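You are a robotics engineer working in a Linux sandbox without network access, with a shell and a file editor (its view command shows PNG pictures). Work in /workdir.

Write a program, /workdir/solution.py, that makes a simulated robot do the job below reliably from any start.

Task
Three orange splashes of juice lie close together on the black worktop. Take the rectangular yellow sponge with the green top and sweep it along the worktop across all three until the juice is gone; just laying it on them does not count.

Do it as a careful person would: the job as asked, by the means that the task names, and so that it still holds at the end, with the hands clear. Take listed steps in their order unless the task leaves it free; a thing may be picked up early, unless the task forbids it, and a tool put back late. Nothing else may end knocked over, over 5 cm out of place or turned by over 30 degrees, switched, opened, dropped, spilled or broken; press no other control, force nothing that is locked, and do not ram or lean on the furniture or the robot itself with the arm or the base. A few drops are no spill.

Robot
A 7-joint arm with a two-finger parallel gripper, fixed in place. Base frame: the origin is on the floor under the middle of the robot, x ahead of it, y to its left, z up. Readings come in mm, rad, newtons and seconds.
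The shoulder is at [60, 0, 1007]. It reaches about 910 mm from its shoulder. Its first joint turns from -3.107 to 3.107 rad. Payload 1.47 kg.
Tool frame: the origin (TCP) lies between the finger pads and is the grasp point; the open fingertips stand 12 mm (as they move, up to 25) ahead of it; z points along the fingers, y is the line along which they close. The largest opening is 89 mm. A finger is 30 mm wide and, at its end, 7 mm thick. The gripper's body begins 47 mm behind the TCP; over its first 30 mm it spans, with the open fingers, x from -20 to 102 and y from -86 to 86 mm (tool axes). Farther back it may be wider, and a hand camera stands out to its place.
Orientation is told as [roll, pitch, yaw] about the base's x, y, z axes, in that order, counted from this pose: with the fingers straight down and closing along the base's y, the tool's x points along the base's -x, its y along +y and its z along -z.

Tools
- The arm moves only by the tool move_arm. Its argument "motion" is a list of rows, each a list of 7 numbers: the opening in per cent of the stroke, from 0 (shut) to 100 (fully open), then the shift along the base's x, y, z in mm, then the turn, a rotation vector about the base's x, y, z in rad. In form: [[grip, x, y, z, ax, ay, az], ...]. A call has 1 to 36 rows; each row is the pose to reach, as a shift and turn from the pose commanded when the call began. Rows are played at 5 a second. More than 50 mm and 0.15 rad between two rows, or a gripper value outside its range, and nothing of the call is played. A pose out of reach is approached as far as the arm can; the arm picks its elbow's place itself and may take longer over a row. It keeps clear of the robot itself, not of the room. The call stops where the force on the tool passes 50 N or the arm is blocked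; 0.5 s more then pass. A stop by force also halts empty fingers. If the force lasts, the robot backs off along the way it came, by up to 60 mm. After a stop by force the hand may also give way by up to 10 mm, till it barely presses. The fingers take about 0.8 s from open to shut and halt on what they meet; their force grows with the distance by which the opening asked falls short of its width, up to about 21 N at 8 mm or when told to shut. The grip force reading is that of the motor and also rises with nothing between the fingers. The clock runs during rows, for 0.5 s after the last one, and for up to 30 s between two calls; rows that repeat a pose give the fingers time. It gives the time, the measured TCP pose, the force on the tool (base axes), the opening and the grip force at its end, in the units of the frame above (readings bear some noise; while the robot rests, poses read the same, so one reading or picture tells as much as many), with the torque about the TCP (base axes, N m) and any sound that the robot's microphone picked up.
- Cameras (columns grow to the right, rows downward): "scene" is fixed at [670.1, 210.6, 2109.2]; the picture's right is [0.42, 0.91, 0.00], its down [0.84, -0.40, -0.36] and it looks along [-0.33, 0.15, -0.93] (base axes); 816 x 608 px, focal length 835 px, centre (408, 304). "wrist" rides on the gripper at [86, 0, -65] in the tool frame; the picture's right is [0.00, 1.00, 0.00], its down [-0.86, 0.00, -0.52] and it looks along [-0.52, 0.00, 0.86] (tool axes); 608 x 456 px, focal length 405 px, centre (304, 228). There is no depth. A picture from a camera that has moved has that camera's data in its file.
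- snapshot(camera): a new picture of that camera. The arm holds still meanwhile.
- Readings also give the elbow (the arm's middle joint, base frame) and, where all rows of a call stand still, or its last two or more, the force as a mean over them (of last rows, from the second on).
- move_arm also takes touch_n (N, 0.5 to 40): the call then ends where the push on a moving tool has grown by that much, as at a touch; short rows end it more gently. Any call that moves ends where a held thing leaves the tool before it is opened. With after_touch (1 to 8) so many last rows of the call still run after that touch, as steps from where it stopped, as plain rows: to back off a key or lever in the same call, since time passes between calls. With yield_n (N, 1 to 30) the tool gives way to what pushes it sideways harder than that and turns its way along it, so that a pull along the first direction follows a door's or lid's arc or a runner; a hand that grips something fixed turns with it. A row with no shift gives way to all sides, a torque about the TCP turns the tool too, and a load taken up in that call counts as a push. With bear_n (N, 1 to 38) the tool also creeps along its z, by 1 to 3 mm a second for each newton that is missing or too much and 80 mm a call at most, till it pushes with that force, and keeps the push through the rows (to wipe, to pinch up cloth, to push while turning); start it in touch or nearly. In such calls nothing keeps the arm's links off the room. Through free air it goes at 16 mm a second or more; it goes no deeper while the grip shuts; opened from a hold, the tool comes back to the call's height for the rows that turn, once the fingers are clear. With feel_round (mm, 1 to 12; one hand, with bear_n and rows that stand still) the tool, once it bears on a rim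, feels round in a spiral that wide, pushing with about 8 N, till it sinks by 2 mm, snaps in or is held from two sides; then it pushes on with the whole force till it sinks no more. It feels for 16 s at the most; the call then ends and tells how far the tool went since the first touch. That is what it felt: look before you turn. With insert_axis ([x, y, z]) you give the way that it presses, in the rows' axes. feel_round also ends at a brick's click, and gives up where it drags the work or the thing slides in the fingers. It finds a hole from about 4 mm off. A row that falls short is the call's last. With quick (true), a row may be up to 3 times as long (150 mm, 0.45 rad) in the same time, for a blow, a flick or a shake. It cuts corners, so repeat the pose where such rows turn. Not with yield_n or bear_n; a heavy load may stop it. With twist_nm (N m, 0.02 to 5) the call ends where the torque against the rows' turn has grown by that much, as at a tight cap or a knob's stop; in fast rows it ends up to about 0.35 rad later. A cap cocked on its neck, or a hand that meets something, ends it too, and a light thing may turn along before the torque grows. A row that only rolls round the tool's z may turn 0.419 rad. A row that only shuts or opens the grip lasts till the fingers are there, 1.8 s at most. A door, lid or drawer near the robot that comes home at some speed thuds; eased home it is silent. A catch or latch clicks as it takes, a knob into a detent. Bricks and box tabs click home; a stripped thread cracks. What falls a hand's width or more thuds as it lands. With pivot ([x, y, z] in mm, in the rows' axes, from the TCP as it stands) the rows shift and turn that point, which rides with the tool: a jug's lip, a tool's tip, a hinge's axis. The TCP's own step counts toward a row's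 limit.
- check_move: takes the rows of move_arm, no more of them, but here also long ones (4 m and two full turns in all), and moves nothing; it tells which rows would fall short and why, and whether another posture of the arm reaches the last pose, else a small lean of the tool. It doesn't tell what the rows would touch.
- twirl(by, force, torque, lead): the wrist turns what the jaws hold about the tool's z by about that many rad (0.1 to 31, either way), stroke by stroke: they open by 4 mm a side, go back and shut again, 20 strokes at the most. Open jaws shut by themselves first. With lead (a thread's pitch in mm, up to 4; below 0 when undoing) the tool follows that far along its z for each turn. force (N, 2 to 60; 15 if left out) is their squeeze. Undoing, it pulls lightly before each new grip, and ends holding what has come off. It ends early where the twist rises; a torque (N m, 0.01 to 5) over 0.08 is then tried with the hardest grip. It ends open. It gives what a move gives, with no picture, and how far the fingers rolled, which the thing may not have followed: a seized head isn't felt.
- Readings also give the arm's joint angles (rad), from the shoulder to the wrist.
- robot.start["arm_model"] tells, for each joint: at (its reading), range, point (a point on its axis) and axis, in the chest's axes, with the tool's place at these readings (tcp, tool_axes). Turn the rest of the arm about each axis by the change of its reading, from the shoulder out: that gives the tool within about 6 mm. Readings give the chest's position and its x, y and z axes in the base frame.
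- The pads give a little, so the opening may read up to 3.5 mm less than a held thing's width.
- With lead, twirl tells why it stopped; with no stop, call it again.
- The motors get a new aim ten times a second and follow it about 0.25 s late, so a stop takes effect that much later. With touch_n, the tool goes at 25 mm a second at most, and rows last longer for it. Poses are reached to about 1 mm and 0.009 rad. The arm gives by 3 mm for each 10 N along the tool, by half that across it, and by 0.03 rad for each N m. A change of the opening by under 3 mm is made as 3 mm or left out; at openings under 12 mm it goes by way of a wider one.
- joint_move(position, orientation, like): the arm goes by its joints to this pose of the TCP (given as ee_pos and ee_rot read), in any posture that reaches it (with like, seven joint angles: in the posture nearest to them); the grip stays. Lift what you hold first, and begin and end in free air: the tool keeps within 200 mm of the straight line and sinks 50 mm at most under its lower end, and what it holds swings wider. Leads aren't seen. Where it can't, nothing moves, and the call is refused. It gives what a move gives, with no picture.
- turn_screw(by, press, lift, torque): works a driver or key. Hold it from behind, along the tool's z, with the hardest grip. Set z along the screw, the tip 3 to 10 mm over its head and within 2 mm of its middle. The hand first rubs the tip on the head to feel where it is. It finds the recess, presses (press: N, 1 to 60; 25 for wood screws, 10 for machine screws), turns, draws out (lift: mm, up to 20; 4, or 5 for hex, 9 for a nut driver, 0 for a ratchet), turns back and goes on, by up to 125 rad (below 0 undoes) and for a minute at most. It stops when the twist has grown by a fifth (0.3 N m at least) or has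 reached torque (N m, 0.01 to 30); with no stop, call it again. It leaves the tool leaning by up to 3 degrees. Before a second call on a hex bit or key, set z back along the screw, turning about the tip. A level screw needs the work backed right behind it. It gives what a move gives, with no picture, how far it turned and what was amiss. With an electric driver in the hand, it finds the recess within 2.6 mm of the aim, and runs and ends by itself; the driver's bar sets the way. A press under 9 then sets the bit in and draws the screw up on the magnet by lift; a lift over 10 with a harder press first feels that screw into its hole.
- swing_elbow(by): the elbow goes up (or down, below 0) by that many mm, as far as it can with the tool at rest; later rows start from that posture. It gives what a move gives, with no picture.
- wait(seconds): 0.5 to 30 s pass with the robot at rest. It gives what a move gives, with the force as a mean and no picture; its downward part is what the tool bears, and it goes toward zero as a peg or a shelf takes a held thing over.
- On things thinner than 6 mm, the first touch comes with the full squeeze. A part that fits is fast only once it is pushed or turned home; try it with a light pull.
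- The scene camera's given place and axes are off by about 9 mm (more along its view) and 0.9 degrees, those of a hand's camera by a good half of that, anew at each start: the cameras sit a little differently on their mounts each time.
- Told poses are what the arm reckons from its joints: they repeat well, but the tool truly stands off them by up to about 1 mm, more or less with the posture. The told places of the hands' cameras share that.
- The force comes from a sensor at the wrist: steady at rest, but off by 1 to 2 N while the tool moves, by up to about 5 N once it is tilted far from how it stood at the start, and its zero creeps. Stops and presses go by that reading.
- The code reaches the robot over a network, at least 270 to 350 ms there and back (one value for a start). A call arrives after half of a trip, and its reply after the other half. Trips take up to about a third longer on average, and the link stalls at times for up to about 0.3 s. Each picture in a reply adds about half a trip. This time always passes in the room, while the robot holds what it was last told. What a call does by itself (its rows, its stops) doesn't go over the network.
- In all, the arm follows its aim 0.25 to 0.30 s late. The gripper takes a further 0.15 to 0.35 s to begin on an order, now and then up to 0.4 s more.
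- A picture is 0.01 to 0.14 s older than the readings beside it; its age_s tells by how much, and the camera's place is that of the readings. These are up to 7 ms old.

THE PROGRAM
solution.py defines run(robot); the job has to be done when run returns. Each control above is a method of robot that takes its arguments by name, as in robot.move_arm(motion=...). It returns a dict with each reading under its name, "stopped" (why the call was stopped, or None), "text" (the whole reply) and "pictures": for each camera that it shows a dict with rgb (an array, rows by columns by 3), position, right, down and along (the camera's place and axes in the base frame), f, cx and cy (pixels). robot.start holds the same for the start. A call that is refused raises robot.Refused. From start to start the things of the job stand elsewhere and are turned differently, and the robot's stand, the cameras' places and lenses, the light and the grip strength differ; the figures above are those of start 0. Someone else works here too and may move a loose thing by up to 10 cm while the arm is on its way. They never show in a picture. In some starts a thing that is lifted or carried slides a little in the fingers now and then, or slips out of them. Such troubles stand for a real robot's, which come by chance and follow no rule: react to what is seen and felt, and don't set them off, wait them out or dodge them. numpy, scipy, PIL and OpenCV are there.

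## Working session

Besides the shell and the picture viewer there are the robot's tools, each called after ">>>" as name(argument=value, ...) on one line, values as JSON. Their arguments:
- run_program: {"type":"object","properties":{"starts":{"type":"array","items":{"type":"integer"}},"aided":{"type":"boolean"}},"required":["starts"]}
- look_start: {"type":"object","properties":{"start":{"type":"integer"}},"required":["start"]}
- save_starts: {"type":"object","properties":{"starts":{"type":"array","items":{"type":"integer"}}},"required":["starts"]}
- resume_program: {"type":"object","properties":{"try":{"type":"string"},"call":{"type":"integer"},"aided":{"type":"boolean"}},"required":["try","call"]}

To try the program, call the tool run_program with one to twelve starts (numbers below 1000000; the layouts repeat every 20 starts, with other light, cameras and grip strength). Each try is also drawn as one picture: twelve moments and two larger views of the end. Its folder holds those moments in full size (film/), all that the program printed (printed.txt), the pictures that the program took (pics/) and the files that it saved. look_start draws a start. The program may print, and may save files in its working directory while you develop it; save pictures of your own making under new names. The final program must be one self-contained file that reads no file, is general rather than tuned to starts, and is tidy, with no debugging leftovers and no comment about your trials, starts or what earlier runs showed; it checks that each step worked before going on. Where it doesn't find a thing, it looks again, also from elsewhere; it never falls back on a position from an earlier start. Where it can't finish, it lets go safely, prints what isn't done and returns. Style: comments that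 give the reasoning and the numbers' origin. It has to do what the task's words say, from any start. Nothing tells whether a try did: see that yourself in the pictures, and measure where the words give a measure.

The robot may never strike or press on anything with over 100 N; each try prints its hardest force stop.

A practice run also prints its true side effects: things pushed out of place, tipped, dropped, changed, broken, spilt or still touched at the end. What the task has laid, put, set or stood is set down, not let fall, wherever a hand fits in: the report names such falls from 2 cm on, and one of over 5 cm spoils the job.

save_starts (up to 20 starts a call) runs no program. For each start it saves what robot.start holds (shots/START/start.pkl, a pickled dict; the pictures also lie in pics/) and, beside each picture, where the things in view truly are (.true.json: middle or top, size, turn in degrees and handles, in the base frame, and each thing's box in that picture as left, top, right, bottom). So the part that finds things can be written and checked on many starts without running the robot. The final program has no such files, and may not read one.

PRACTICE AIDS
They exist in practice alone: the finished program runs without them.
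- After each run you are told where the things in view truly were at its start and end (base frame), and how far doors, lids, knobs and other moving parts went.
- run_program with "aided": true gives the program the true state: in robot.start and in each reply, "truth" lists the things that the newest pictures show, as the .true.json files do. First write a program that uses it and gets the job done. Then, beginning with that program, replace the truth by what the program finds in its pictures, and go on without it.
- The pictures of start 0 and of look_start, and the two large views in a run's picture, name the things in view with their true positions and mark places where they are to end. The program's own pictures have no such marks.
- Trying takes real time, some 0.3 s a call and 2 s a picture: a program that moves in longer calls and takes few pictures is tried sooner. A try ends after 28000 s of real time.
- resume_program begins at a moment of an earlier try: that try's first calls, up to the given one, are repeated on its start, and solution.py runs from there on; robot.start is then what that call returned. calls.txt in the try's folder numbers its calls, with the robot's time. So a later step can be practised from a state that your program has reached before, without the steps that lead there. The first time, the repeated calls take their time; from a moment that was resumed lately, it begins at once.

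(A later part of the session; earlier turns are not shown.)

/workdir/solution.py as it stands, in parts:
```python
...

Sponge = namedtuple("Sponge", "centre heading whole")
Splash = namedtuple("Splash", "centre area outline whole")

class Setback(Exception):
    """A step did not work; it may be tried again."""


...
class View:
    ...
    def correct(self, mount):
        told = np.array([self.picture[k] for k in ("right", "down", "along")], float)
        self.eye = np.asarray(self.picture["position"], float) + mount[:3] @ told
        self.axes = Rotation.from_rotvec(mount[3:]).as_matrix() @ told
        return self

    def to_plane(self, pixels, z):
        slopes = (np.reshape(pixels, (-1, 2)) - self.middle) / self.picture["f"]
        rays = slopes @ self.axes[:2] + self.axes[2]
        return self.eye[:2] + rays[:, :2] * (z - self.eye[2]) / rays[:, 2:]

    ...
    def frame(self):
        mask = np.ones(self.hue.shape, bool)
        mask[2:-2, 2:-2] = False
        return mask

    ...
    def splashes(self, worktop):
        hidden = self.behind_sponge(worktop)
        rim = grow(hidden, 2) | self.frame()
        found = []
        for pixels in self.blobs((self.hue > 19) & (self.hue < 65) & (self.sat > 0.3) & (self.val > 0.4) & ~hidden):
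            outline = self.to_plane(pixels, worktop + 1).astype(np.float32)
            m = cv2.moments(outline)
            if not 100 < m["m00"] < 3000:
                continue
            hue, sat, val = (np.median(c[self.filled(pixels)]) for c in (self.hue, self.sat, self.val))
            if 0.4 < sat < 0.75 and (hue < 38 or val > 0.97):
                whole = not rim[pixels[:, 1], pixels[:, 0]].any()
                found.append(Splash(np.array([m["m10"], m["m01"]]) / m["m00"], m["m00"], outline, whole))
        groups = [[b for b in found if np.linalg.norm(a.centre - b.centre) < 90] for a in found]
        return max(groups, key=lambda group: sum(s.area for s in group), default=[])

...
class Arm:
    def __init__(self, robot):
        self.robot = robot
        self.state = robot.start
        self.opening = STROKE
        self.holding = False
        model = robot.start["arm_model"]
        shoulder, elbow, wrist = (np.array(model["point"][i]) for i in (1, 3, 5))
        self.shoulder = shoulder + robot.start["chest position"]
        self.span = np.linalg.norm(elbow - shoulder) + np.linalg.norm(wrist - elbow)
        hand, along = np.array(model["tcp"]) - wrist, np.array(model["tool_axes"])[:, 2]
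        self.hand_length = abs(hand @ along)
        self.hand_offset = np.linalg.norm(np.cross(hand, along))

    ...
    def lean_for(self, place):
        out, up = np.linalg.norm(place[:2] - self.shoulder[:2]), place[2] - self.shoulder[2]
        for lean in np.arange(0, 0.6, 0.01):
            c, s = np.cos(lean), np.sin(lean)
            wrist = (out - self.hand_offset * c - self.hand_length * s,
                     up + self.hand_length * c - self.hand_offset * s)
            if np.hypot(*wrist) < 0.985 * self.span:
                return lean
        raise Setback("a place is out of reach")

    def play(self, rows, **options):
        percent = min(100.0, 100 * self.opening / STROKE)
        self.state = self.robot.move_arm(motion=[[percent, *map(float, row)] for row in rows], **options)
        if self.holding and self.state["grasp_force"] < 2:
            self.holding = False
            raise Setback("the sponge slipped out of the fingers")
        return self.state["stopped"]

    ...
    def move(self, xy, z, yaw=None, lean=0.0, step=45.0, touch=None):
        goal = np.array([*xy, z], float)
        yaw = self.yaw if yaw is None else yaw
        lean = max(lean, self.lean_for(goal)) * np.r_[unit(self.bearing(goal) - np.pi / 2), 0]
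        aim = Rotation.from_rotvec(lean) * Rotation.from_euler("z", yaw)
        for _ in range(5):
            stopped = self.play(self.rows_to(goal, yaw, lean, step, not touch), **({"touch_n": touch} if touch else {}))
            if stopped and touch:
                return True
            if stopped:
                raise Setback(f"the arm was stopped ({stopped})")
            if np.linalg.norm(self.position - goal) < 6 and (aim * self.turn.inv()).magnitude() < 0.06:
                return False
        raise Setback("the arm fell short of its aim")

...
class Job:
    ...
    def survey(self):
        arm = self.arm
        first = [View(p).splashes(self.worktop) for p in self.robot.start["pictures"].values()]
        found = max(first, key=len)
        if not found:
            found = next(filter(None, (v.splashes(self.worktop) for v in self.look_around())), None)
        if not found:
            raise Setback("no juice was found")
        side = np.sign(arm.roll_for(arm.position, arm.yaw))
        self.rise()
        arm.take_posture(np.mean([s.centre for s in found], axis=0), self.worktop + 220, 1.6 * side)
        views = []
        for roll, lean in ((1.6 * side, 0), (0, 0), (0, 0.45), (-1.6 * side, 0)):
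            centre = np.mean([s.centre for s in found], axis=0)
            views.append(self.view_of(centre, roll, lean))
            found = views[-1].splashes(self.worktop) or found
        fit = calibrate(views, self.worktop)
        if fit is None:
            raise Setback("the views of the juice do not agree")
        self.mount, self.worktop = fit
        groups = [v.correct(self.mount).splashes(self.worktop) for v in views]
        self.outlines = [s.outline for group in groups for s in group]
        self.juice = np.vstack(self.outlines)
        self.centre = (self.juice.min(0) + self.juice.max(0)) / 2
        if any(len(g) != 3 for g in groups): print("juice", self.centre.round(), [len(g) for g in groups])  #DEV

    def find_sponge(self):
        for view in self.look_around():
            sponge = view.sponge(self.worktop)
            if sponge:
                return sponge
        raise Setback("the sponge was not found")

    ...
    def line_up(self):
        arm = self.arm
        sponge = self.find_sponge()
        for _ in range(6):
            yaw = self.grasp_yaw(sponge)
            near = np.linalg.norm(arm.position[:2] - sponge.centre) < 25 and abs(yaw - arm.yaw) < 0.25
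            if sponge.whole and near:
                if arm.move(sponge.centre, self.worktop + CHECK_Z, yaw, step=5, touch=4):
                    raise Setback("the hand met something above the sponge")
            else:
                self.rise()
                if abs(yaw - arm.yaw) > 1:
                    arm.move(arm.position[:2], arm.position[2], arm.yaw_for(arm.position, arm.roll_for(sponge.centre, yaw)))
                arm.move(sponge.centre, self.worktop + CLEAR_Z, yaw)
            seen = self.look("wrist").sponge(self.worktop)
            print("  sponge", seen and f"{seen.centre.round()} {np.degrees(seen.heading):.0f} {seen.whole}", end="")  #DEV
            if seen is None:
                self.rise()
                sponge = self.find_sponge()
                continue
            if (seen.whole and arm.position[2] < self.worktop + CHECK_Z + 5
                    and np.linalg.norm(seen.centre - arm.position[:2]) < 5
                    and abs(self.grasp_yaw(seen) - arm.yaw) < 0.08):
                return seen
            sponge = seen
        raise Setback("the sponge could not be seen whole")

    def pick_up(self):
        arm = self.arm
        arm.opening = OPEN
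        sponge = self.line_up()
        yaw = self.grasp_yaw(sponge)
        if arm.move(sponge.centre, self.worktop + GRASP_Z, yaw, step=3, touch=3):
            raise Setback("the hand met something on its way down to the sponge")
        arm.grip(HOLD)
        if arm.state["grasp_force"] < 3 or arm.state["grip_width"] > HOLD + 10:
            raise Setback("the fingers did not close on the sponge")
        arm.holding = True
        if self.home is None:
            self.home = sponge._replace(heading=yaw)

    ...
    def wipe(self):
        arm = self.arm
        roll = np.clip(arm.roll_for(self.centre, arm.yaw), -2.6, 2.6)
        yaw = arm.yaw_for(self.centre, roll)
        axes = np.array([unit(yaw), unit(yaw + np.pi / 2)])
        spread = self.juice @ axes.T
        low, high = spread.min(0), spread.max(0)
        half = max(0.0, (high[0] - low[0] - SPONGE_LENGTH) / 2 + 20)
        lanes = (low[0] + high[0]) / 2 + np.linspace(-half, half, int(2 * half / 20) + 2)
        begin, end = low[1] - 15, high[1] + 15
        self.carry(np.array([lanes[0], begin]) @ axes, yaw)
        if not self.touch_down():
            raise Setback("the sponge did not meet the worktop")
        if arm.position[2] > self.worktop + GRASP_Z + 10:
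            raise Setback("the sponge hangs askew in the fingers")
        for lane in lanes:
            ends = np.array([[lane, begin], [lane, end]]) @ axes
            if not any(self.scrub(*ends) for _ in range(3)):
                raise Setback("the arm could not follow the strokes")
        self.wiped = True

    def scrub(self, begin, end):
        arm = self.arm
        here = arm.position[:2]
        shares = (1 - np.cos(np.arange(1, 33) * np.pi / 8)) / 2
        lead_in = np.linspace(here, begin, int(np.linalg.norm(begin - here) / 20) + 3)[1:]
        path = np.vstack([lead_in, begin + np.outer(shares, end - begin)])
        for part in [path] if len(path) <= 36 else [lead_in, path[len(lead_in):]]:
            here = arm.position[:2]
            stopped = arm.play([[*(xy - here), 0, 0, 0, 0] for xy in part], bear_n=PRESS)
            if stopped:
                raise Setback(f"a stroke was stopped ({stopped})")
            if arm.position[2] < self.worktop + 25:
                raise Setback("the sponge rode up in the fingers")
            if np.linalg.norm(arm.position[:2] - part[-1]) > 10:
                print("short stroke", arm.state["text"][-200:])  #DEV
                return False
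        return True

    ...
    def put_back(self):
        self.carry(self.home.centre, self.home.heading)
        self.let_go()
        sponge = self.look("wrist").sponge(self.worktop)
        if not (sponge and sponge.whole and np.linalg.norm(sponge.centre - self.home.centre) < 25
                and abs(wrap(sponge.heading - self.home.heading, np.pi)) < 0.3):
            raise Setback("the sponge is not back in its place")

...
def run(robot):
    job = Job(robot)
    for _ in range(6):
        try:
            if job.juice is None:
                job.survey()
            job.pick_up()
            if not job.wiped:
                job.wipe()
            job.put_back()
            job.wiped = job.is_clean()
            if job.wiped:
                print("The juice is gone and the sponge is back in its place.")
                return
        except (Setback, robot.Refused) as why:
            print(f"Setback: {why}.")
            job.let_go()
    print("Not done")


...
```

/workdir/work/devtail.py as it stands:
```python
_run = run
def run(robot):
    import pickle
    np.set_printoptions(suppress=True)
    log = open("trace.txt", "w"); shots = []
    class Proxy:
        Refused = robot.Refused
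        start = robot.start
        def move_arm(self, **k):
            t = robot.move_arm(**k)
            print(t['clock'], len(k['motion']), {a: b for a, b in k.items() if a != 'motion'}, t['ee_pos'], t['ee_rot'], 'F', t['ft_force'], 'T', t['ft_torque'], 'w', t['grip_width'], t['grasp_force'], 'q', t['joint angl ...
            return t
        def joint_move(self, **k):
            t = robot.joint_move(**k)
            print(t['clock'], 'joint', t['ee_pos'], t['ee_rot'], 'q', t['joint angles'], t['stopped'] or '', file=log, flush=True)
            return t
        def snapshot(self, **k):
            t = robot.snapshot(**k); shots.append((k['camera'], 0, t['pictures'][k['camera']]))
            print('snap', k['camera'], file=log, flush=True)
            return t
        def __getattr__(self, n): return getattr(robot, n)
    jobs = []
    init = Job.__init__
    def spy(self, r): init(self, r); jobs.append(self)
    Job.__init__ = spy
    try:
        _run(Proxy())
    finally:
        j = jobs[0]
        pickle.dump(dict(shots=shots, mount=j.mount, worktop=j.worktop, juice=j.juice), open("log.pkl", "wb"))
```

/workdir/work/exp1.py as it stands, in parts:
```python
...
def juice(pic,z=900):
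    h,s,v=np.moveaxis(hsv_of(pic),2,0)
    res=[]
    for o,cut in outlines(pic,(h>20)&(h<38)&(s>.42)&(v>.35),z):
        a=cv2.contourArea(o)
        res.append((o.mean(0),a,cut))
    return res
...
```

```bash
cd /workdir && cp work/main.py work/main_v1.py && cat > work/main.py <<'E'
"""Wipe three splashes of juice off the worktop with the sponge, and put the sponge back.

1. Survey: look at the splashes from four sides. That gives their outlines, the
   worktop's height and how the hand's camera truly sits on its mount.
2. Take the sponge across its width, after a last look from just above it.
3. Sweep it over the splashes in overlapping lanes, pressing lightly.
4. Set it down where it lay, and look for juice or film that is left.
A step that fails raises Setback: the hand lets go, looks again and tries anew.

Lengths are in mm, angles in rad and forces in N; places are in the base frame.
"""
from collections import namedtuple

import cv2
import numpy as np
from scipy.ndimage import median_filter
from scipy.optimize import least_squares
from scipy.spatial.transform import Rotation

# The things. The sponge's size is measured from its outline in the pictures.
SPONGE_LENGTH, SPONGE_WIDTH, SPONGE_HEIGHT = 96.0, 66.0, 32.0
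SPLASH_COUNT = 3
USUAL_WORKTOP = 900.0  # a kitchen's standard height: a first guess, till the survey measures it

# The hand, from the robot's description.
STROKE = 88.9
CAMERA_OUT, CAMERA_UP, CAMERA_TILT = 86.0, 65.0, np.arctan2(0.52, 0.86)
ROLL_LIMIT = 2.95  # the last joint ends at 3.05

# Openings and forces.
OPEN = SPONGE_WIDTH + 18  # 9 mm to spare at each side; wider would only spread the knuckles
HOLD = SPONGE_WIDTH - 21  # the foam pushes back with about a third of a newton per mm: 7 N
HELD_FORCE = 2.5          # well under those 7 N, and over what idle fingers read
PRESS = 5.0               # over the force sensor's 2 N of error, under what the grip can hold

# Heights of the TCP over the worktop. The fingertips are 12 mm lower when open, 23 mm at HOLD.
GRASP_Z = SPONGE_HEIGHT + 1   # the pads take the upper 19 mm; the tips keep off the worktop
SCRAPE_Z = 25.0               # any lower and the tips would rub the worktop
CARRY_Z = GRASP_Z + 38        # clears a plate or sink plug (27 mm), yet a slip falls under 4 cm
CHECK_Z = SPONGE_HEIGHT + 45  # as low as the whole sponge still shows between the fingers
CLEAR_Z = 135.0               # the tips pass over a mug or a glass (95 mm)

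# A view is (roll of the wrist, outward lean). With this lean the camera looks almost straight
# down, so neither window nor lamp is mirrored in the glossy top.
OVERHEAD = (0.0, 0.45)
ATTEMPTS = 10

Sponge = namedtuple("Sponge", "centre heading whole")
Splash = namedtuple("Splash", "centre area outline whole")


class Setback(Exception):
    """A step did not work; it may be tried again."""


def unit(angle):
    return np.array([np.cos(angle), np.sin(angle)])


def wrap(angle, period=2 * np.pi):
    return (angle + period / 2) % period - period / 2


def distance(a, b):
    """How far apart two places are, seen from above."""
    return np.linalg.norm(a[:2] - b[:2])


def grow(mask, radius):
    disc = cv2.getStructuringElement(cv2.MORPH_ELLIPSE, (2 * radius + 1,) * 2)
    return cv2.dilate(mask.astype(np.uint8), disc) > 0


def fill(shape, polygons):
    mask = np.zeros(shape, np.uint8)
    for polygon in polygons:
        cv2.fillPoly(mask, [np.round(polygon).astype(np.int32)], 1)
    return mask > 0


def blobs(mask):
    """The outlines of a mask's patches, in pixels, without specks of grain."""
    mask = cv2.morphologyEx(mask.astype(np.uint8), cv2.MORPH_OPEN, np.ones((3, 3), np.uint8))
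    return [c[:, 0] for c in cv2.findContours(mask, cv2.RETR_EXTERNAL, cv2.CHAIN_APPROX_NONE)[0]]


def total_area(splashes):
    return sum(splash.area for splash in splashes)


class View:
    """A picture with its camera, and what can be found in it."""

    def __init__(self, picture, mount=np.zeros(6)):
        self.picture = picture
        self.correct(mount)
        self.middle = np.array([picture["cx"], picture["cy"]]) - 0.5
        smooth = cv2.GaussianBlur(picture["rgb"], (0, 0), 1).astype(np.float32) / 255
        self.hue, self.sat, self.val = cv2.split(cv2.cvtColor(smooth, cv2.COLOR_RGB2HSV))
        self.border = np.ones(self.hue.shape, bool)
        self.border[2:-2, 2:-2] = False
        # The scouring pad's hue is about 135 degrees; the span allows for a colour cast.
        self.greens = blobs((self.hue > 95) & (self.hue < 172) & (self.sat > 0.2) & (self.val > 0.1))

    def correct(self, mount):
        """Apply the mount's error: a shift and a rotation vector, in the camera's own axes."""
        told = np.array([self.picture[axis] for axis in ("right", "down", "along")], float)
        self.eye = np.asarray(self.picture["position"], float) + mount[:3] @ told
        self.axes = Rotation.from_rotvec(mount[3:]).as_matrix() @ told
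        return self

    def to_plane(self, pixels, z):
        slopes = (np.reshape(pixels, (-1, 2)) - self.middle) / self.picture["f"]
        rays = slopes @ self.axes[:2] + self.axes[2]
        return (self.eye[:2] + rays[:, :2] * (z - self.eye[2]) / rays[:, 2:]).astype(np.float32)

    def to_pixels(self, points, z):
        heights = np.full(points.shape[:-1] + (1,), z)
        local = (np.concatenate([points, heights], -1) - self.eye) @ self.axes.T
        return (self.middle + self.picture["f"] * local[..., :2] / local[..., 2:]).astype(np.float32)

    def sponge(self, worktop):
        """The green patch that is nearest to the sponge in size, or None.

        A sixth of it is enough to steer by. It is whole if it fills a rectangle
        of the sponge's size, to within what the round corners and blur explain.
        """
        outlines = [self.to_plane(pixels, worktop + SPONGE_HEIGHT) for pixels in self.greens]
        misses = [abs(cv2.contourArea(o) / (SPONGE_LENGTH * SPONGE_WIDTH) - 1) for o in outlines]
        if not misses or min(misses) > 5 / 6:
            return None
        best = int(np.argmin(misses))
        centre, (length, width), degrees = cv2.minAreaRect(outlines[best])
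        if length < width:
            length, width, degrees = width, length, degrees + 90
        columns, rows = self.greens[best].T
        whole = (not self.border[rows, columns].any()
                 and cv2.contourArea(outlines[best]) > 0.88 * length * width
                 and max(abs(length / SPONGE_LENGTH - 1), abs(width / SPONGE_WIDTH - 1)) < 0.12)
        return Sponge(np.array(centre), np.radians(degrees), whole)

    def hidden(self, worktop):
        """The picture's border and the sponge, from its green top down its yellow sides."""
        hulls = []
        for top in self.greens:
            if cv2.contourArea(top) > 200:
                foot = self.to_pixels(self.to_plane(top, worktop + SPONGE_HEIGHT), worktop)
                hulls.append(cv2.convexHull(np.vstack([top.astype(np.float32), foot]))[:, 0])
        return grow(fill(self.hue.shape, hulls), 5) | self.border

    def splashes(self, worktop):
        """The largest group of juice patches that lie close together."""
        hidden = self.hidden(worktop)
        rim = grow(hidden, 2)
        warm = (self.hue > 19) & (self.hue < 65) & (self.sat > 0.3) & (self.val > 0.4)
        found = []
        for pixels in blobs(warm & ~hidden):
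            outline = self.to_plane(pixels, worktop + 1)  # a puddle stands about 1 mm high
            m = cv2.moments(outline)
            if not 100 < m["m00"] < 3000:  # a splash covers some 1400 mm2, a mug over 5000
                continue
            # Juice has a hue of about 30 degrees, yellow things over 42. Where the camera's red
            # is at its limit, though, juice looks yellow too, and only size and place tell.
            inside = fill(warm.shape, [pixels])
            hue, sat, val = (np.median(channel[inside]) for channel in (self.hue, self.sat, self.val))
            if 0.35 < sat < 0.75 and (hue < 38 or val > 0.97):
                centre = np.array([m["m10"], m["m01"]]) / m["m00"]
                found.append(Splash(centre, m["m00"], outline, not rim[pixels[:, 1], pixels[:, 0]].any()))
        # Splashes that lie close together are within two of their widths of each other.
        groups = [[b for b in found if distance(a.centre, b.centre) < 90] for a in found]
        return max(groups, key=total_area, default=[])

    def shows_film(self, outlines, worktop):
        """Whether a thin film is left in or near these outlines.

        Film is as brown as the stone's own patches, but it has a sharp rim and
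        they have none. So look for steep steps in red minus blue, on a map with
        1 mm cells and in parts of the stone's brightness.
        """
        corner = np.vstack(outlines).min(0) - 25
        size = (np.vstack(outlines).max(0) + 25 - corner).astype(int)
        u, v = cv2.split(self.to_pixels(corner + np.stack(np.meshgrid(*map(np.arange, size)), -1), worktop))
        rgb = cv2.GaussianBlur(self.picture["rgb"].astype(np.float32), (0, 0), 0.8)
        top = cv2.remap(rgb, u, v, cv2.INTER_LINEAR)
        hidden = cv2.remap(self.hidden(worktop).astype(np.uint8), u, v, cv2.INTER_NEAREST, borderValue=1)
        area = grow(fill(u.shape, [o - corner for o in outlines]), 12) & ~grow(hidden, 8)
        if not area.any():
            raise Setback("the wiped place cannot be seen")
        # The median takes out the stone's veins, which are under 3 mm wide, and keeps steps.
        warmth = median_filter(top[..., 0] - top[..., 2], 7) / np.median(top[area])
        slope = np.hypot(*np.gradient(cv2.GaussianBlur(warmth, (0, 0), 1)))
        print("  film", slope[area].max().round(3), np.sum(slope[area] > 0.05))  #DEV
        # Bare stone changes by up to 4 % per mm, a film's rim by 6 to 10 %; 15 cells are 5 mm of rim.
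        return np.sum(slope[area] > 0.05) >= 15


def calibrate(views, worktop):
    """The mount's error and the worktop's height that make the hand camera's views agree.

    As told, the camera may be 10 mm out, more than the jaws have to spare. Its
    error turns with the wrist while the splashes stay put, so a fit can tell them apart.
    """
    above, seen = 1.0, [[s.centre for s in view.splashes(worktop) if s.whole] for view in views]
    if sum(map(bool, seen)) < 3:  # the sponge covers them, so it serves as the mark itself
        sponges = [view.sponge(worktop) for view in views]
        above, seen = SPONGE_HEIGHT, [[s.centre] if s and s.whole else [] for s in sponges]
    marks = np.array(max(seen, key=len))
    sightings = [(view, view.to_pixels(centre, worktop + above), np.linalg.norm(marks - centre, axis=1).argmin())
                 for view, centres in zip(views, seen) for centre in centres]

    def misses(x):
        """x holds the mount's error (6), the worktop's height and the marks' places."""
        places = x[7:].reshape(-1, 2)
        return np.array([view.correct(x[:6]).to_plane(pixel, x[6] + above)[0] - places[mark]
                         for view, pixel, mark in sightings])

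    def costs(x):
        """Each term is over its spread: 0.5 mm for a sighting, 5 mm and 0.5 degrees for the mount."""
        return np.r_[misses(x).ravel() / 0.5, x[:3] / 5, x[3:6] / 0.009, (x[6] - worktop) / 30]

    while len({view for view, _, _ in sightings}) >= 3:
        x = least_squares(costs, np.r_[np.zeros(6), worktop, marks.ravel()], x_scale="jac").x
        gaps = np.linalg.norm(misses(x), axis=1)
        if gaps.max() < 1.5:  # the arm's own poses are good to 1 mm
            print("  cal", x[6].round(1), len(sightings), gaps.max().round(2), end="")  #DEV
            return x[:6], x[6]
        del sightings[gaps.argmax()]  # a highlight or a finger may have bitten into an outline
    raise Setback("the views of the juice do not agree")


class Arm:
    """Moves the hand, fingers down, to places in the base frame.

    A yaw is not wrapped: it counts the turns of the last joint. The roll is that
    joint's angle with the elbow upright; at 0 the camera is on the hand's far
    side, and near +-pi, at the joint's two ends, it is on the robot's side.
    """

    def __init__(self, robot):
        self.robot = robot
        self.state = robot.start
        self.opening = STROKE
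        self.holding = False
        model = robot.start["arm_model"]
        shoulder, elbow, wrist = (np.array(model["point"][joint]) for joint in (1, 3, 5))
        self.shoulder = shoulder + robot.start["chest position"]
        self.span = np.linalg.norm(elbow - shoulder) + np.linalg.norm(wrist - elbow)
        hand, along = np.array(model["tcp"]) - wrist, np.array(model["tool_axes"])[:, 2]
        self.hand_length = abs(hand @ along)
        self.hand_offset = np.linalg.norm(np.cross(hand, along))

    @property
    def position(self):
        return np.array(self.state["ee_pos"], float)

    @property
    def turn(self):
        return Rotation.from_euler("xyz", self.state["ee_rot"])

    @property
    def yaw(self):
        _, _, z, w = self.turn.as_quat()
        rough = self.yaw_for(self.position, self.state["joint angles"][6])
        return rough + wrap(2 * np.arctan2(z, w) - rough)

    def bearing(self, place):
        return np.arctan2(place[1] - self.shoulder[1], place[0] - self.shoulder[0])

    def yaw_for(self, place, roll):
        return self.bearing(place) - np.pi - roll

    def roll_for(self, place, yaw):
        return self.bearing(place) - np.pi - yaw

    def lean_for(self, xy, z):
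        """The least outward lean of the fingers that leaves the elbow a little bent."""
        out, up = distance(xy, self.shoulder), z - self.shoulder[2]
        for lean in np.arange(0, 0.7, 0.01):
            c, s = np.cos(lean), np.sin(lean)
            wrist = (out - self.hand_offset * c - self.hand_length * s,
                     up + self.hand_length * c - self.hand_offset * s)
            if np.hypot(*wrist) < 0.985 * self.span:
                return lean
        raise Setback("a place is out of reach")

    def play(self, rows, **options):
        """Play rows at the present opening, and tell why they were stopped, if they were."""
        percent = 100 * (self.opening / STROKE)
        self.state = self.robot.move_arm(motion=[[percent, *map(float, row)] for row in rows], **options)
        if self.holding and self.state["grasp_force"] < HELD_FORCE:
            self.holding = False
            raise Setback("the sponge slipped out of the fingers")
        return self.state["stopped"]

    def grip(self, opening):
        self.opening = opening
        self.play(np.zeros((7, 6)))  # 1.4 s: the fingers may begin late, and take up to 0.8 s

    def take_posture(self, xy, z, roll):
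        """Go there with the elbow upright; swung aside, it cannot follow strokes near the robot."""
        yaw = self.yaw_for(xy, roll)
        try:
            self.state = self.robot.joint_move(
                position=[*map(float, xy), float(z)], orientation=[0.0, 0.0, float(wrap(yaw))],
                like=[float(self.bearing(xy)), 0.2, 0.0, 1.4, 0.0, 1.5, float(roll)])
        except self.robot.Refused:
            self.move(xy, z, yaw)

    def move(self, xy, z, yaw=None, lean=0.0, step=45.0, touch=None):
        """Go straight there, step mm a row. With touch (N), return True if something is met."""
        goal = np.array([*xy, z], float)
        yaw = self.yaw if yaw is None else yaw
        lean = max(lean, self.lean_for(goal, z)) * np.r_[unit(self.bearing(goal) - np.pi / 2), 0]
        aim = Rotation.from_rotvec(lean) * Rotation.from_euler("z", yaw)
        options = {"touch_n": touch} if touch else {}
        for _ in range(5):  # a long way takes several calls, and a call may end short
            stopped = self.play(self.rows_to(goal, yaw, lean, step, eased=not touch), **options)
            if stopped and touch:
                return True
            if stopped:
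                raise Setback(f"the arm was stopped ({stopped})")
            if np.linalg.norm(self.position - goal) < 6 and (aim * self.turn.inv()).magnitude() < 0.06:
                return False
        raise Setback("the arm fell short of its aim")

    def rows_to(self, goal, yaw, lean, step, eased):
        """As much of the way as one call can hold: 36 rows, and under half a turn."""
        shift, yaw0 = goal - self.position, self.yaw
        lean0 = (self.turn * Rotation.from_euler("z", -yaw0)).as_rotvec()
        angle = abs(yaw - yaw0) + np.linalg.norm(lean - lean0)
        count = int(max(np.linalg.norm(shift) / step, angle / 0.13)) + 1  # a row may turn 0.15
        steps = np.r_[1 / 3, 2 / 3, np.ones(max(0, count - 2)), 2 / 3, 1 / 3] if eased else np.ones(count)
        shares = np.cumsum(steps) / steps.sum()
        rows = []
        for share in shares[shares * angle < 3][:36]:
            turn = (Rotation.from_rotvec(lean0 + share * (lean - lean0))
                    * Rotation.from_euler("z", yaw0 + share * (yaw - yaw0)))
            rows.append([*(share * shift), *(turn * self.turn.inv()).as_rotvec()])
        return rows

    def slide(self, path, force):
        """Follow places along the worktop, pressing down; tell whether the end was reached."""
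        stopped = self.play([[*shift, 0, 0, 0, 0] for shift in path - self.position[:2]], bear_n=force)
        if stopped:
            raise Setback(f"a stroke was stopped ({stopped})")
        return distance(self.position, path[-1]) < 10


class Job:
    """The steps of the job, and what is known so far."""

    def __init__(self, robot):
        self.robot = robot
        self.arm = Arm(robot)
        self.worktop = USUAL_WORKTOP
        self.mount = np.zeros(6)
        self.outlines = []     # of the juice, as found
        self.centre = None     # of those outlines
        self.all_seen = False  # whether they include what lay under the sponge
        self.home = None       # where the sponge is to go back, with the hand's yaw there
        self.wiped = False

    # Looking

    def look(self, camera):
        picture = self.robot.snapshot(camera=camera)["pictures"][camera]
        return View(picture, self.mount) if camera == "wrist" else View(picture)

    def lookouts(self):
        """Views of both cameras: from where the arm is, then with it drawn in, up and aside."""
        arm = self.arm
        yield self.look("wrist"), self.look("scene")
        self.rise()
        bearing = arm.bearing(arm.position)
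        for swing in (0, -0.6, 0.6):
            xy = arm.shoulder[:2] + 380 * unit(bearing + swing)
            roll = np.copysign(2.4, arm.state["joint angles"][6])  # the camera faces outward
            arm.move(xy, self.worktop + 300, arm.yaw_for(xy, roll))
            yield self.look("wrist"), self.look("scene")

    def find_juice(self):
        for views in self.lookouts():
            found = max((view.splashes(self.worktop) for view in views), key=total_area)
            if found:
                return found
        raise Setback("no juice was found")

    def find_sponge(self):
        for views in self.lookouts():
            found = [sponge for sponge in (view.sponge(self.worktop) for view in views) if sponge]
            if found:
                return max(found, key=lambda sponge: sponge.whole)
        raise Setback("the sponge was not found")

    def view_of(self, xy, roll, lean):
        """A view with xy in its middle, from 240 mm: that keeps the TCP above CLEAR_Z."""
        yaw = self.arm.yaw_for(xy, roll)
        tilt = CAMERA_TILT - lean
        ahead = CAMERA_OUT * np.cos(lean) - CAMERA_UP * np.sin(lean) - 240 * np.sin(tilt)
        height = 240 * np.cos(tilt) - CAMERA_OUT * np.sin(lean) - CAMERA_UP * np.cos(lean)
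        self.rise()
        self.arm.move(xy + ahead * unit(yaw), self.worktop + height, yaw, lean)
        return self.look("wrist")

    def survey(self):
        """Quarter turns of the wrist show the mount's error; the lean shows the height."""
        arm = self.arm
        found = self.find_juice()
        side = np.copysign(np.pi / 2, arm.state["joint angles"][6])
        self.rise()
        # A joint move may sink by 50 mm on its way, so it ends well above CLEAR_Z.
        arm.take_posture(np.mean([s.centre for s in found], axis=0), self.worktop + CLEAR_Z + 85, side)
        views = []
        for roll, lean in ((side, 0.0), (0.0, 0.0), OVERHEAD, (-side, 0.0)):
            views.append(self.view_of(np.mean([s.centre for s in found], axis=0), roll, lean))
            found = views[-1].splashes(self.worktop) or found
        self.mount, self.worktop = calibrate([view.correct(np.zeros(6)) for view in views], self.worktop)
        groups = [view.correct(self.mount).splashes(self.worktop) for view in views]
        if not any(groups):
            raise Setback("the juice does not show from near by")
        self.outlines = [splash.outline for group in groups for splash in group]
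        self.centre = (np.vstack(self.outlines).min(0) + np.vstack(self.outlines).max(0)) / 2
        self.all_seen = max(sum(splash.whole for splash in group) for group in groups) >= SPLASH_COUNT

    def juice_is_gone(self):
        view = self.view_of(self.centre, *OVERHEAD)
        left = [splash for splash in view.splashes(self.worktop) if distance(splash.centre, self.centre) < 110]
        self.outlines += [splash.outline for splash in left]
        return not view.shows_film(self.outlines, self.worktop) and not left

    # Taking the sponge and letting go of it

    def rise(self):
        if self.arm.position[2] < self.worktop + CLEAR_Z - 10:
            self.arm.move(self.arm.position[:2], self.worktop + CLEAR_Z, step=25)

    def grasp_yaw(self, sponge):
        """The yaw that closes the jaws across the sponge, with the camera on the robot's side.

        The camera hangs lower than a mug's rim, and the crockery stands beyond the
        sponge. Where the last joint ends, the yaw falls short by up to 0.19 rad;
        the jaws have room for that, and turn the sponge as they close.
        """
        arm = self.arm
        now = arm.roll_for(sponge.centre, arm.yaw)
        roll = now + wrap(arm.roll_for(sponge.centre, sponge.heading) - now, np.pi)
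        # The nearest roll will do unless it is plainly wrong, so that noise never spins the wrist.
        if not np.pi / 2 - 0.1 < abs(roll) < np.pi + 0.03:
            roll = wrap(roll, np.pi)
            roll -= np.copysign(np.pi, roll)
        return arm.yaw_for(sponge.centre, np.clip(roll, -ROLL_LIMIT, ROLL_LIMIT))

    def line_up(self):
        """Bring the open hand just over the sponge, looking anew after each move."""
        arm = self.arm
        arm.opening = OPEN
        sponge = self.find_sponge()
        for _ in range(6):
            yaw = self.grasp_yaw(sponge)
            low = distance(arm.position, sponge.centre) < 25 and abs(yaw - arm.yaw) < 0.25
            if low:
                if arm.move(sponge.centre, self.worktop + CHECK_Z, yaw, step=5, touch=4):
                    raise Setback("the hand met something above the sponge")
            else:
                self.rise()
                arm.move(sponge.centre, self.worktop + CLEAR_Z, yaw)
            seen = self.look("wrist").sponge(self.worktop)
            print("  sp", seen and f"{seen.centre.round()} {np.degrees(seen.heading):.0f} {int(seen.whole)}", end="")  #DEV
            sponge = seen or self.find_sponge()
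            if (low and seen and distance(arm.position, seen.centre) < 5
                    and abs(self.grasp_yaw(seen) - arm.yaw) < 0.08):
                return seen
        raise Setback("the hand could not be lined up with the sponge")

    def draw_out(self, sponge):
        """Pull the sponge 40 mm toward the juice, where there is room, with the fingertips on its top."""
        arm = self.arm
        print("  draw", end="")  #DEV
        arm.grip(20.0)
        if not arm.move(sponge.centre, self.worktop + SPONGE_HEIGHT + 12, step=2.5, touch=2):
            raise Setback("the fingertips did not meet the sponge")
        way = 40 * (self.centre - sponge.centre) / distance(self.centre, sponge.centre)
        arm.slide(arm.position[:2] + np.outer(np.linspace(0, 1, 13), way), 3.0)
        self.rise()

    def reach_round(self):
        """Lower the open jaws round the sponge. Short rows make any touch a gentle one."""
        arm = self.arm
        blocked_at = None
        for _ in range(5):
            sponge = self.line_up()
            cramped = blocked_at is not None and distance(sponge.centre, blocked_at) < 10
            # With over 0.1 rad of lean, one finger would be 9 mm higher than the other.
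            too_far = arm.lean_for(sponge.centre, self.worktop + GRASP_Z) > 0.1
            if cramped or too_far or not sponge.whole:
                self.draw_out(sponge)
            elif arm.move(sponge.centre, self.worktop + GRASP_Z, self.grasp_yaw(sponge), step=3, touch=3):
                blocked_at = sponge.centre
                self.rise()
            else:
                return sponge
        raise Setback("the jaws do not get round the sponge")

    def pick_up(self):
        arm = self.arm
        sponge = self.reach_round()
        arm.grip(HOLD)
        if arm.state["grasp_force"] < HELD_FORCE or arm.state["grip_width"] > HOLD + 10:
            raise Setback("the fingers did not close on the sponge")
        arm.holding = True
        if self.home is None:
            self.home = sponge._replace(heading=arm.yaw)

    def carry(self, xy, yaw):
        self.arm.move(self.arm.position[:2], self.worktop + CARRY_Z, step=12)
        self.arm.move(xy, self.worktop + CARRY_Z, yaw, step=25)

    def touch_down(self):
        return self.arm.move(self.arm.position[:2], self.worktop + SCRAPE_Z + 2, step=2.5, touch=2)

    def let_go(self):
        """Open the hand and lift it clear; what it holds is first lowered till the worktop bears it."""
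        arm = self.arm
        if arm.holding and arm.state["ft_force"][2] < 2:
            self.touch_down()
        arm.holding = False
        if arm.opening < OPEN:
            arm.grip(OPEN)
        self.rise()

    def put_back(self):
        self.carry(self.home.centre, self.home.heading)
        self.let_go()
        sponge = self.look("wrist").sponge(self.worktop)
        # About half of the 5 cm and 30 degrees by which a thing counts as out of place.
        if not (sponge and distance(sponge.centre, self.home.centre) < 25
                and abs(wrap(sponge.heading - self.home.heading, np.pi)) < 0.3):
            raise Setback("the sponge is not back in its place")

    # Wiping

    def uncover(self):
        """If the sponge lay on the juice, set it beside it and survey the juice anew."""
        gap = distance(self.home.centre, self.centre)
        if gap < 120:  # half of the group's width and half of the sponge's diagonal
            self.home = self.home._replace(centre=self.centre + (self.home.centre - self.centre) * 140 / gap)
            self.put_back()
            self.survey()
            self.pick_up()
        self.all_seen = True

    def lanes(self, yaw):
        """The two ends of each lane, the nearest first.

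        Lanes run the way the jaws close, so a finger pushes the sponge along. They
        are at most 20 mm apart, and the outer ones take the sponge's end 20 mm past
        the juice. The sponge's middle turns 15 mm past it: short strokes keep off
        the worktop's edge and the things around.
        """
        axes = np.array([unit(yaw), unit(yaw + np.pi / 2)])
        axes *= np.where(axes @ (self.centre - self.arm.position[:2]) < 0, -1, 1)[:, None]
        spread = np.vstack(self.outlines) @ axes.T
        low, high = spread.min(0), spread.max(0)
        half = max(0.0, (high[0] - low[0] - SPONGE_LENGTH) / 2 + 20)
        offsets = (low[0] + high[0]) / 2 + np.linspace(-half, half, int(2 * half / 20) + 2)
        return [np.array([[offset, low[1] - 15], [offset, high[1] + 15]]) @ axes for offset in offsets]

    def sweep(self, begin, end):
        """Four strokes along a lane, as each takes up only a share; they ease into their turns."""
        arm = self.arm
        lead_in = np.linspace(arm.position[:2], begin, 5)[1:]
        shares = (1 - np.cos(np.arange(1, 33) * np.pi / 8)) / 2
        finished = arm.slide(np.vstack([lead_in, begin + np.outer(shares, end - begin)]), PRESS)
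        if arm.position[2] < self.worktop + SCRAPE_Z:
            raise Setback("the sponge rode up in the fingers")
        return finished

    def wipe(self):
        arm = self.arm
        # The strokes swing the arm by up to 0.2 rad, which the last joint has to make up for.
        limit = ROLL_LIMIT - 0.35
        yaw = arm.yaw_for(self.centre, np.clip(arm.roll_for(self.centre, arm.yaw), -limit, limit))
        lanes = self.lanes(yaw)
        if distance(arm.position, self.centre) < 100:  # taken up again at the juice: it stays down
            arm.move(lanes[0][0], arm.position[2], yaw, step=15)
        else:
            self.carry(lanes[0][0], yaw)
            if not self.touch_down():
                raise Setback("the sponge did not meet the worktop")
            # Closing jaws draw it 4 mm down; if it hangs 6 mm lower still, it has slid or tipped.
            if arm.position[2] > self.worktop + GRASP_Z + 10:
                raise Setback("the sponge has slid in the fingers")
        for begin, end in lanes:
            if not any(self.sweep(begin, end) for _ in range(3)):
                raise Setback("the arm could not follow the strokes")
        self.wiped = True

    def attempt(self):
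        """Do what is still to be done."""
        if not self.outlines:
            self.survey()
        self.pick_up()
        if not self.all_seen:
            self.uncover()
        if not self.wiped:
            self.wipe()
        self.put_back()
        if not self.juice_is_gone():
            self.wiped = False
            raise Setback("some juice is left")

    def back_off(self):
        """Let go safely after a setback. Setting down may itself fail, if the sponge slips meanwhile."""
        for _ in range(3):
            try:
                return self.let_go()
            except (Setback, self.robot.Refused) as why:
                print(f"While letting go: {why}.")


def run(robot):
    job = Job(robot)
    for _ in range(ATTEMPTS):
        try:
            job.attempt()
        except (Setback, robot.Refused) as why:
            print(f"Setback: {why}.")
            job.back_off()
        else:
            print("The juice is gone and the sponge is back in its place.")
            return
    if job.wiped:
        print("Not done: the juice was wiped, but the sponge may not be back, and the result is unchecked.")
    else:
        print("Not done: the juice is not all wiped up.")
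E
python3 - <<'E'
s=open('/workdir/work/main.py').read()
# finite differences in the fit need double precision
s=s.replace("return (self.eye[:2] + rays[:, :2] * (z - self.eye[2]) / rays[:, 2:]).astype(np.float32)","return self.eye[:2] + rays[:, :2] * (z - self.eye[2]) / rays[:, 2:]")
s=s.replace("return (self.middle + self.picture[\"f\"] * local[..., :2] / local[..., 2:]).astype(np.float32)","return np.float32(self.middle + self.picture[\"f\"] * local[..., :2] / local[..., 2:])")
s=s.replace("outlines = [self.to_plane(pixels, worktop + SPONGE_HEIGHT) for pixels in self.greens]","outlines = [np.float32(self.to_plane(pixels, worktop + SPONGE_HEIGHT)) for pixels in self.greens]")
s=s.replace("m = cv2.moments(outline)","m = cv2.moments(np.float32(outline))")
s=s.replace("np.vstack([top.astype(np.float32), foot])","np.vstack([np.float32(top), foot])")
open('/workdir/work/main.py','w').write(s)
d=open('/workdir/work/devtail.py').read()
d=d.replace("juice=j.juice","juice=np.vstack(j.outlines) if j.outlines else None").replace("j = jobs[0]","j = jobs[-1]")
d=d.replace("        _run(Proxy())","        p = Proxy()\n        if 'stage' in globals(): stage(p)\n        _run(p)")
d=d.replace("            t = robot.move_arm(**k)\n","            if self.hook: k = self.hook(k) or k\n            t = robot.move_arm(**k)\n").replace("        start = robot.start\n","        start = robot.start\n        hook = None\n")
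open('/workdir/work/devtail.py','w').write(d)
E
cat > work/faults.py <<'E'


def place(p, rel, heading_deg):
    """Put the sponge at juice centre + rel, as another person might, and start afresh."""
    j = Job(p); j.survey(); j.pick_up(); a = j.arm
    xy = j.centre + np.array(rel, float)
    j.carry(xy, j.grasp_yaw(Sponge(xy, np.radians(heading_deg), True)))
    a.move(xy, j.worktop + 30, step=2.5, touch=2); a.holding = False; a.grip(72); j.rise()
    a.opening = STROKE; a.move([330, 250], 1180, a.yaw_for([330, 250], np.copysign(2.4, a.state['joint angles'][6])))
    p.start = {**p.start, **{k: v for k, v in a.state.items() if k != 'pictures'}}
    print('\nstaged at', xy.round())

def drop_on(p, nth):
    """Open the jaws half way through the nth carry, so that the sponge falls."""
    carry, n = Job.carry, [0]
    def faulty(self, xy, yaw):
        n[0] += 1
        if n[0] in nth:
            a = self.arm; carry(self, (a.position[:2] + xy) / 2, yaw)
            p.move_arm(motion=[[95, 0, 0, 0, 0, 0, 0]] * 5); print(' DROPPED', end='')
        carry(self, xy, yaw)
    Job.carry = faulty

def weak_first(lanes):
    """The first wipe makes a single stroke."""
    wipe, sweep, n = Job.wipe, Job.sweep, [0]
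    def w(self): n[0] += 1; self.k = 0; wipe(self)
    def s(self, b, e):
        if n[0] > 1: return sweep(self, b, e)
        self.k += 1
        if self.k in lanes:
            self.arm.slide(np.vstack([np.linspace(self.arm.position[:2], b, 6), np.linspace(b, e, 10)]), PRESS) if self.k == lanes[0] else self.arm.slide(np.vstack([np.linspace(self.arm.position[:2], e, 6), np.linspace(e, b, 10)]), PRESS)
        return True
    Job.wipe, Job.sweep = w, s

def stale(offsets):
    """Shift chosen sightings of the sponge, as if it was moved right after that look."""
    sp, n = View.sponge, [0]
    def f(self, w):
        s = sp(self, w); n[0] += 1
        if s and n[0] in offsets: print(' SHIFT', end=''); return s._replace(centre=s.centre + offsets[n[0]])
        return s
    View.sponge = f

def late(offset):
    """The sponge is not where the last look showed it."""
    lu, n = Job.line_up, [0]
    def f(self):
        s = lu(self); n[0] += 1
        if n[0] == 1:
            s = s._replace(centre=s.centre + offset); self.arm.move(s.centre, self.arm.position[2]); print(' LATE', end='')
        return s
    Job.line_up = f

def slid(mm):
    """The first grasp is shallow, as after a slide."""
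    pick, n = Job.pick_up, [0]
    def f(self):
        global GRASP_Z
        n[0] += 1; z = GRASP_Z
        if n[0] == 1: GRASP_Z = z + mm
        try: pick(self)
        finally: GRASP_Z = z
    Job.pick_up = f

def stage(p):
    k = np.argmin(np.linalg.norm(np.array(STARTS) - p.start['ee_pos'], axis=1))
    eval(PLAN[k])
E
cat > work/mk.py <<'E'
import sys,pickle,json
plan=eval(sys.argv[1])
S=[pickle.load(open(f'shots/{s%20}/start.pkl','rb'))['ee_pos'] for s in plan]
open('solution.py','w').write(open('work/main.py').read()+open('work/faults.py').read()+f"\nSTARTS={S}\nPLAN={list(plan.values())}\n"+open('work/devtail.py').read())
E
python3 work/mk.py "{2:'drop_on(p,(1,3))', 4:'weak_first((2,))', 7:'late(np.array([-35.,-20]))', 9:'slid(9)', 11:'place(p,(35,25),20)', 8:'place(p,(125,160),140)'}"; python3 -m pyflakes work/main.py 2>/dev/null; python3 -c "import ast;ast.parse(open('solution.py').read())"
```

```text
(no output)
```

>>> run_program(starts=[2,4,7,9,11,8])

```text
start 2: the program ran to its end; ended at 143 s after 58 calls; force stops 0; side effects: none; picture: runs/008_start2/film.png
truly, at the start (base frame, mm): sponge middle [452.0, 500.0, 916.0]; sink plug middle [555.0, 435.0, 913.0], turned -45.0 degrees; used mug middle [541.0, 590.0, 947.0], turned -65.0 degrees; drinking glass middle [622.0, 509.0, 946.0], turned -45.0 degrees; dirty plate middle [381.0, 685.0, 910.0], turned -45.0 degrees
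truly, at the end (base frame, mm): sponge middle [453.0, 501.0, 916.0]; sink plug middle [555.0, 435.0, 913.0], turned -45.0 degrees; used mug middle [541.0, 590.0, 947.0], turned -65.0 degrees; drinking glass middle [622.0, 509.0, 946.0], turned -45.0 degrees; dirty plate middle [381.0, 685.0, 910.0], turned -45.0 degrees
  cal 900.2 12 0.53  sp [453. 499.] 89 1  sp [452. 499.] 89 1 DROPPEDSetback: the sponge slipped out of the fingers.
  sp [445. 445.] 88 1 DROPPEDSetback: the sponge slipped out of the fingers.
  sp [441. 427.] 88 1  film 0.042 0
The juice is gone and the sponge is back in its place.

start 4: the program ran to its end; ended at 158 s after 58 calls; force stops 0; side effects: none; picture: runs/008_start4/film.png
truly, at the start (base frame, mm): sponge middle [454.0, 385.0, 916.0]; dishwasher program dial middle [7.0, 513.0, 777.0], turned to 0.0 degrees (shut 0.0, open 240.0); dirty plate middle [381.0, 615.0, 910.0], turned -45.0 degrees
truly, at the end (base frame, mm): sponge middle [455.0, 386.0, 916.0]; sink plug middle [555.0, 364.0, 913.0], turned -45.0 degrees; used mug middle [541.0, 520.0, 947.0], turned -65.0 degrees; dirty plate middle [381.0, 615.0, 910.0], turned -45.0 degrees
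truly, parts that move: dishwasher program dial turns from 0 (shut) to 240 (open) degrees: 0 at the start, 0 to 0 on the way, 0 at the end; top drawer unit drawer slides from 0 (shut) to 475 (open) mm: 0 at the start, 0 to 0 on the way, 0 at the end
  cal 899.7 12 0.26  sp [454. 384.] 39 1  sp [453. 383.] 40 1  film 0.474 393
Setback: some juice is left.
  sp [454. 384.] 39 1  sp [452. 383.] 39 1  film 0.043 0
The juice is gone and the sponge is back in its place.

start 7: the program ran to its end; ended at 108 s after 43 calls; force stops 0; side effects: none; picture: runs/008_start7/film.png
truly, at the start (base frame, mm): sponge middle [528.0, 422.0, 916.0]; dishwasher program dial middle [77.0, 513.0, 777.0], turned to 0.0 degrees (shut 0.0, open 240.0)
truly, at the end (base frame, mm): sponge middle [528.0, 422.0, 916.0]; sink plug middle [626.0, 364.0, 913.0], turned -45.0 degrees; used mug middle [611.0, 520.0, 947.0], turned -65.0 degrees; top drawer unit drawer middle [619.0, 280.0, 782.0], slid to 0.0 (shut 0.0, open 475.0); drinking glass middle [693.0, 439.0, 946.0], turned -45.0 degrees; dirty plate middle [452.0, 615.0, 910.0], turned -45.0 degrees
truly, parts that move: dishwasher program dial turns from 0 (shut) to 240 (open) degrees: 0 at the start, 0 to 0 on the way, 0 at the end; dishwasher start button slides from 0 (shut) to 2 (open) mm: -0 at the start, -0 to -0 on the way, -0 at the end; top drawer unit drawer slides from 0 (shut) to 475 (open) mm: 0 at the start, 0 to 0 on the way, 0 at the end
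  cal 899.5 12 0.49  sp [528. 423.] 115 1  sp [529. 421.] 115 1 LATE  sp [529. 422.] 115 1  sp [529. 421.] 115 1  film 0.04 0
The juice is gone and the sponge is back in its place.

start 9: the program ran to its end; ended at 123 s after 45 calls; force stops 0; side effects: none; picture: runs/008_start9/film.png
truly, at the start (base frame, mm): sponge middle [430.0, 436.0, 916.0]; dirty plate middle [381.0, 615.0, 910.0], turned -45.0 degrees; used mug middle [541.0, 520.0, 947.0], turned -65.0 degrees; sink plug middle [555.0, 364.0, 913.0], turned -45.0 degrees; drinking glass middle [622.0, 439.0, 946.0], turned -45.0 degrees; upturned bowl middle [509.0, 743.0, 962.0], turned -45.0 degrees
truly, at the end (base frame, mm): sponge middle [431.0, 437.0, 916.0]; sink plug middle [555.0, 364.0, 913.0], turned -45.0 degrees; used mug middle [541.0, 520.0, 947.0], turned -65.0 degrees; dirty plate middle [381.0, 615.0, 910.0], turned -45.0 degrees
  cal 899.8 12 0.4  sp [429. 436.] 28 1  sp [428. 435.] 28 1Setback: the sponge slipped out of the fingers.
  sp [428. 435.] 28 1  film 0.041 0
The juice is gone and the sponge is back in its place.

start 11: the program ran to its end; ended at 216 s after 88 calls; force stops 0; side effects: none; picture: runs/008_start11/film.png
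truly, at the start (base frame, mm): sponge middle [499.0, 449.0, 916.0]; sink plug middle [590.0, 400.0, 913.0], turned -45.0 degrees
truly, at the end (base frame, mm): sponge middle [510.0, 420.0, 917.0]; sink plug middle [590.0, 400.0, 913.0], turned -45.0 degrees; used mug middle [576.0, 555.0, 947.0], turned -65.0 degrees; drinking glass middle [657.0, 474.0, 946.0], turned -45.0 degrees; dirty plate middle [416.0, 650.0, 910.0], turned -45.0 degrees
truly, parts that move: top drawer unit drawer slides from 0 (shut) to 475 (open) mm: 0 at the start, 0 to 0 on the way, 0 at the end
  cal 899.6 12 0.23  sp [500. 448.] 62 1  sp [499. 447.] 63 1
staged at [431. 366.]
  cal 898.0 3 0.04  sp [432. 367.] 22 1  sp [432. 367.] 22 1  cal 898.9 11 0.32  sp [510. 420.] 22 1  sp [510. 420.] 22 1  film 0.042 0
The juice is gone and the sponge is back in its place.

start 8: the program ran to its end; ended at 123 s after 78 calls; force stops 0; side effects: none; picture: runs/008_start8/film.png
truly, at the start (base frame, mm): sponge middle [435.0, 424.0, 916.0]; dirty plate middle [381.0, 614.0, 910.0], turned -45.0 degrees; used mug middle [541.0, 520.0, 947.0], turned -65.0 degrees
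truly, at the end (base frame, mm): sponge middle [485.0, 466.0, 916.0]; used mug middle [545.0, 525.0, 947.0], turned -65.0 degrees; drinking glass middle [622.0, 438.0, 946.0], turned -45.0 degrees; sink plug middle [555.0, 364.0, 913.0], turned -45.0 degrees; dirty plate middle [381.0, 614.0, 910.0], turned -45.0 degrees; dish rack middle [646.0, 720.0, 966.0], turned -45.0 degrees; drip tray middle [646.0, 720.0, 904.0], turned -45.0 degrees; tea towel middle [878.0, 387.0, 933.0], its own corners [[787.0, 524.0, 901.0], [810.0, 375.0, 902.0], [1062.0, 382.0, 901.0], [861.0, 373.0, 987.0]], 15% lying open
truly, parts that move: top drawer unit drawer slides from 0 (shut) to 475 (open) mm: 0 at the start, 0 to 0 on the way, 0 at the end
  cal 899.0 12 0.22  sp [434. 423.] 137 1  sp [436. 423.] 137 1
staged at [485. 465.]
  cal 900.5 12 0.48  sp [484. 466.] 139 1Setback: the hand met something above the sponge.
Setback: the hand met something above the sponge.
Setback: the hand met something above the sponge.
Setback: the hand met something above the sponge.
Setback: the hand met something above the sponge.
Setback: the hand met something above the sponge.
Setback: the hand met something above the sponge.
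Setback: the hand met something above the sponge.
Setback: the hand met something above the sponge.
Setback: the hand met something above the sponge.
Not done: the juice is not all wiped up.
```

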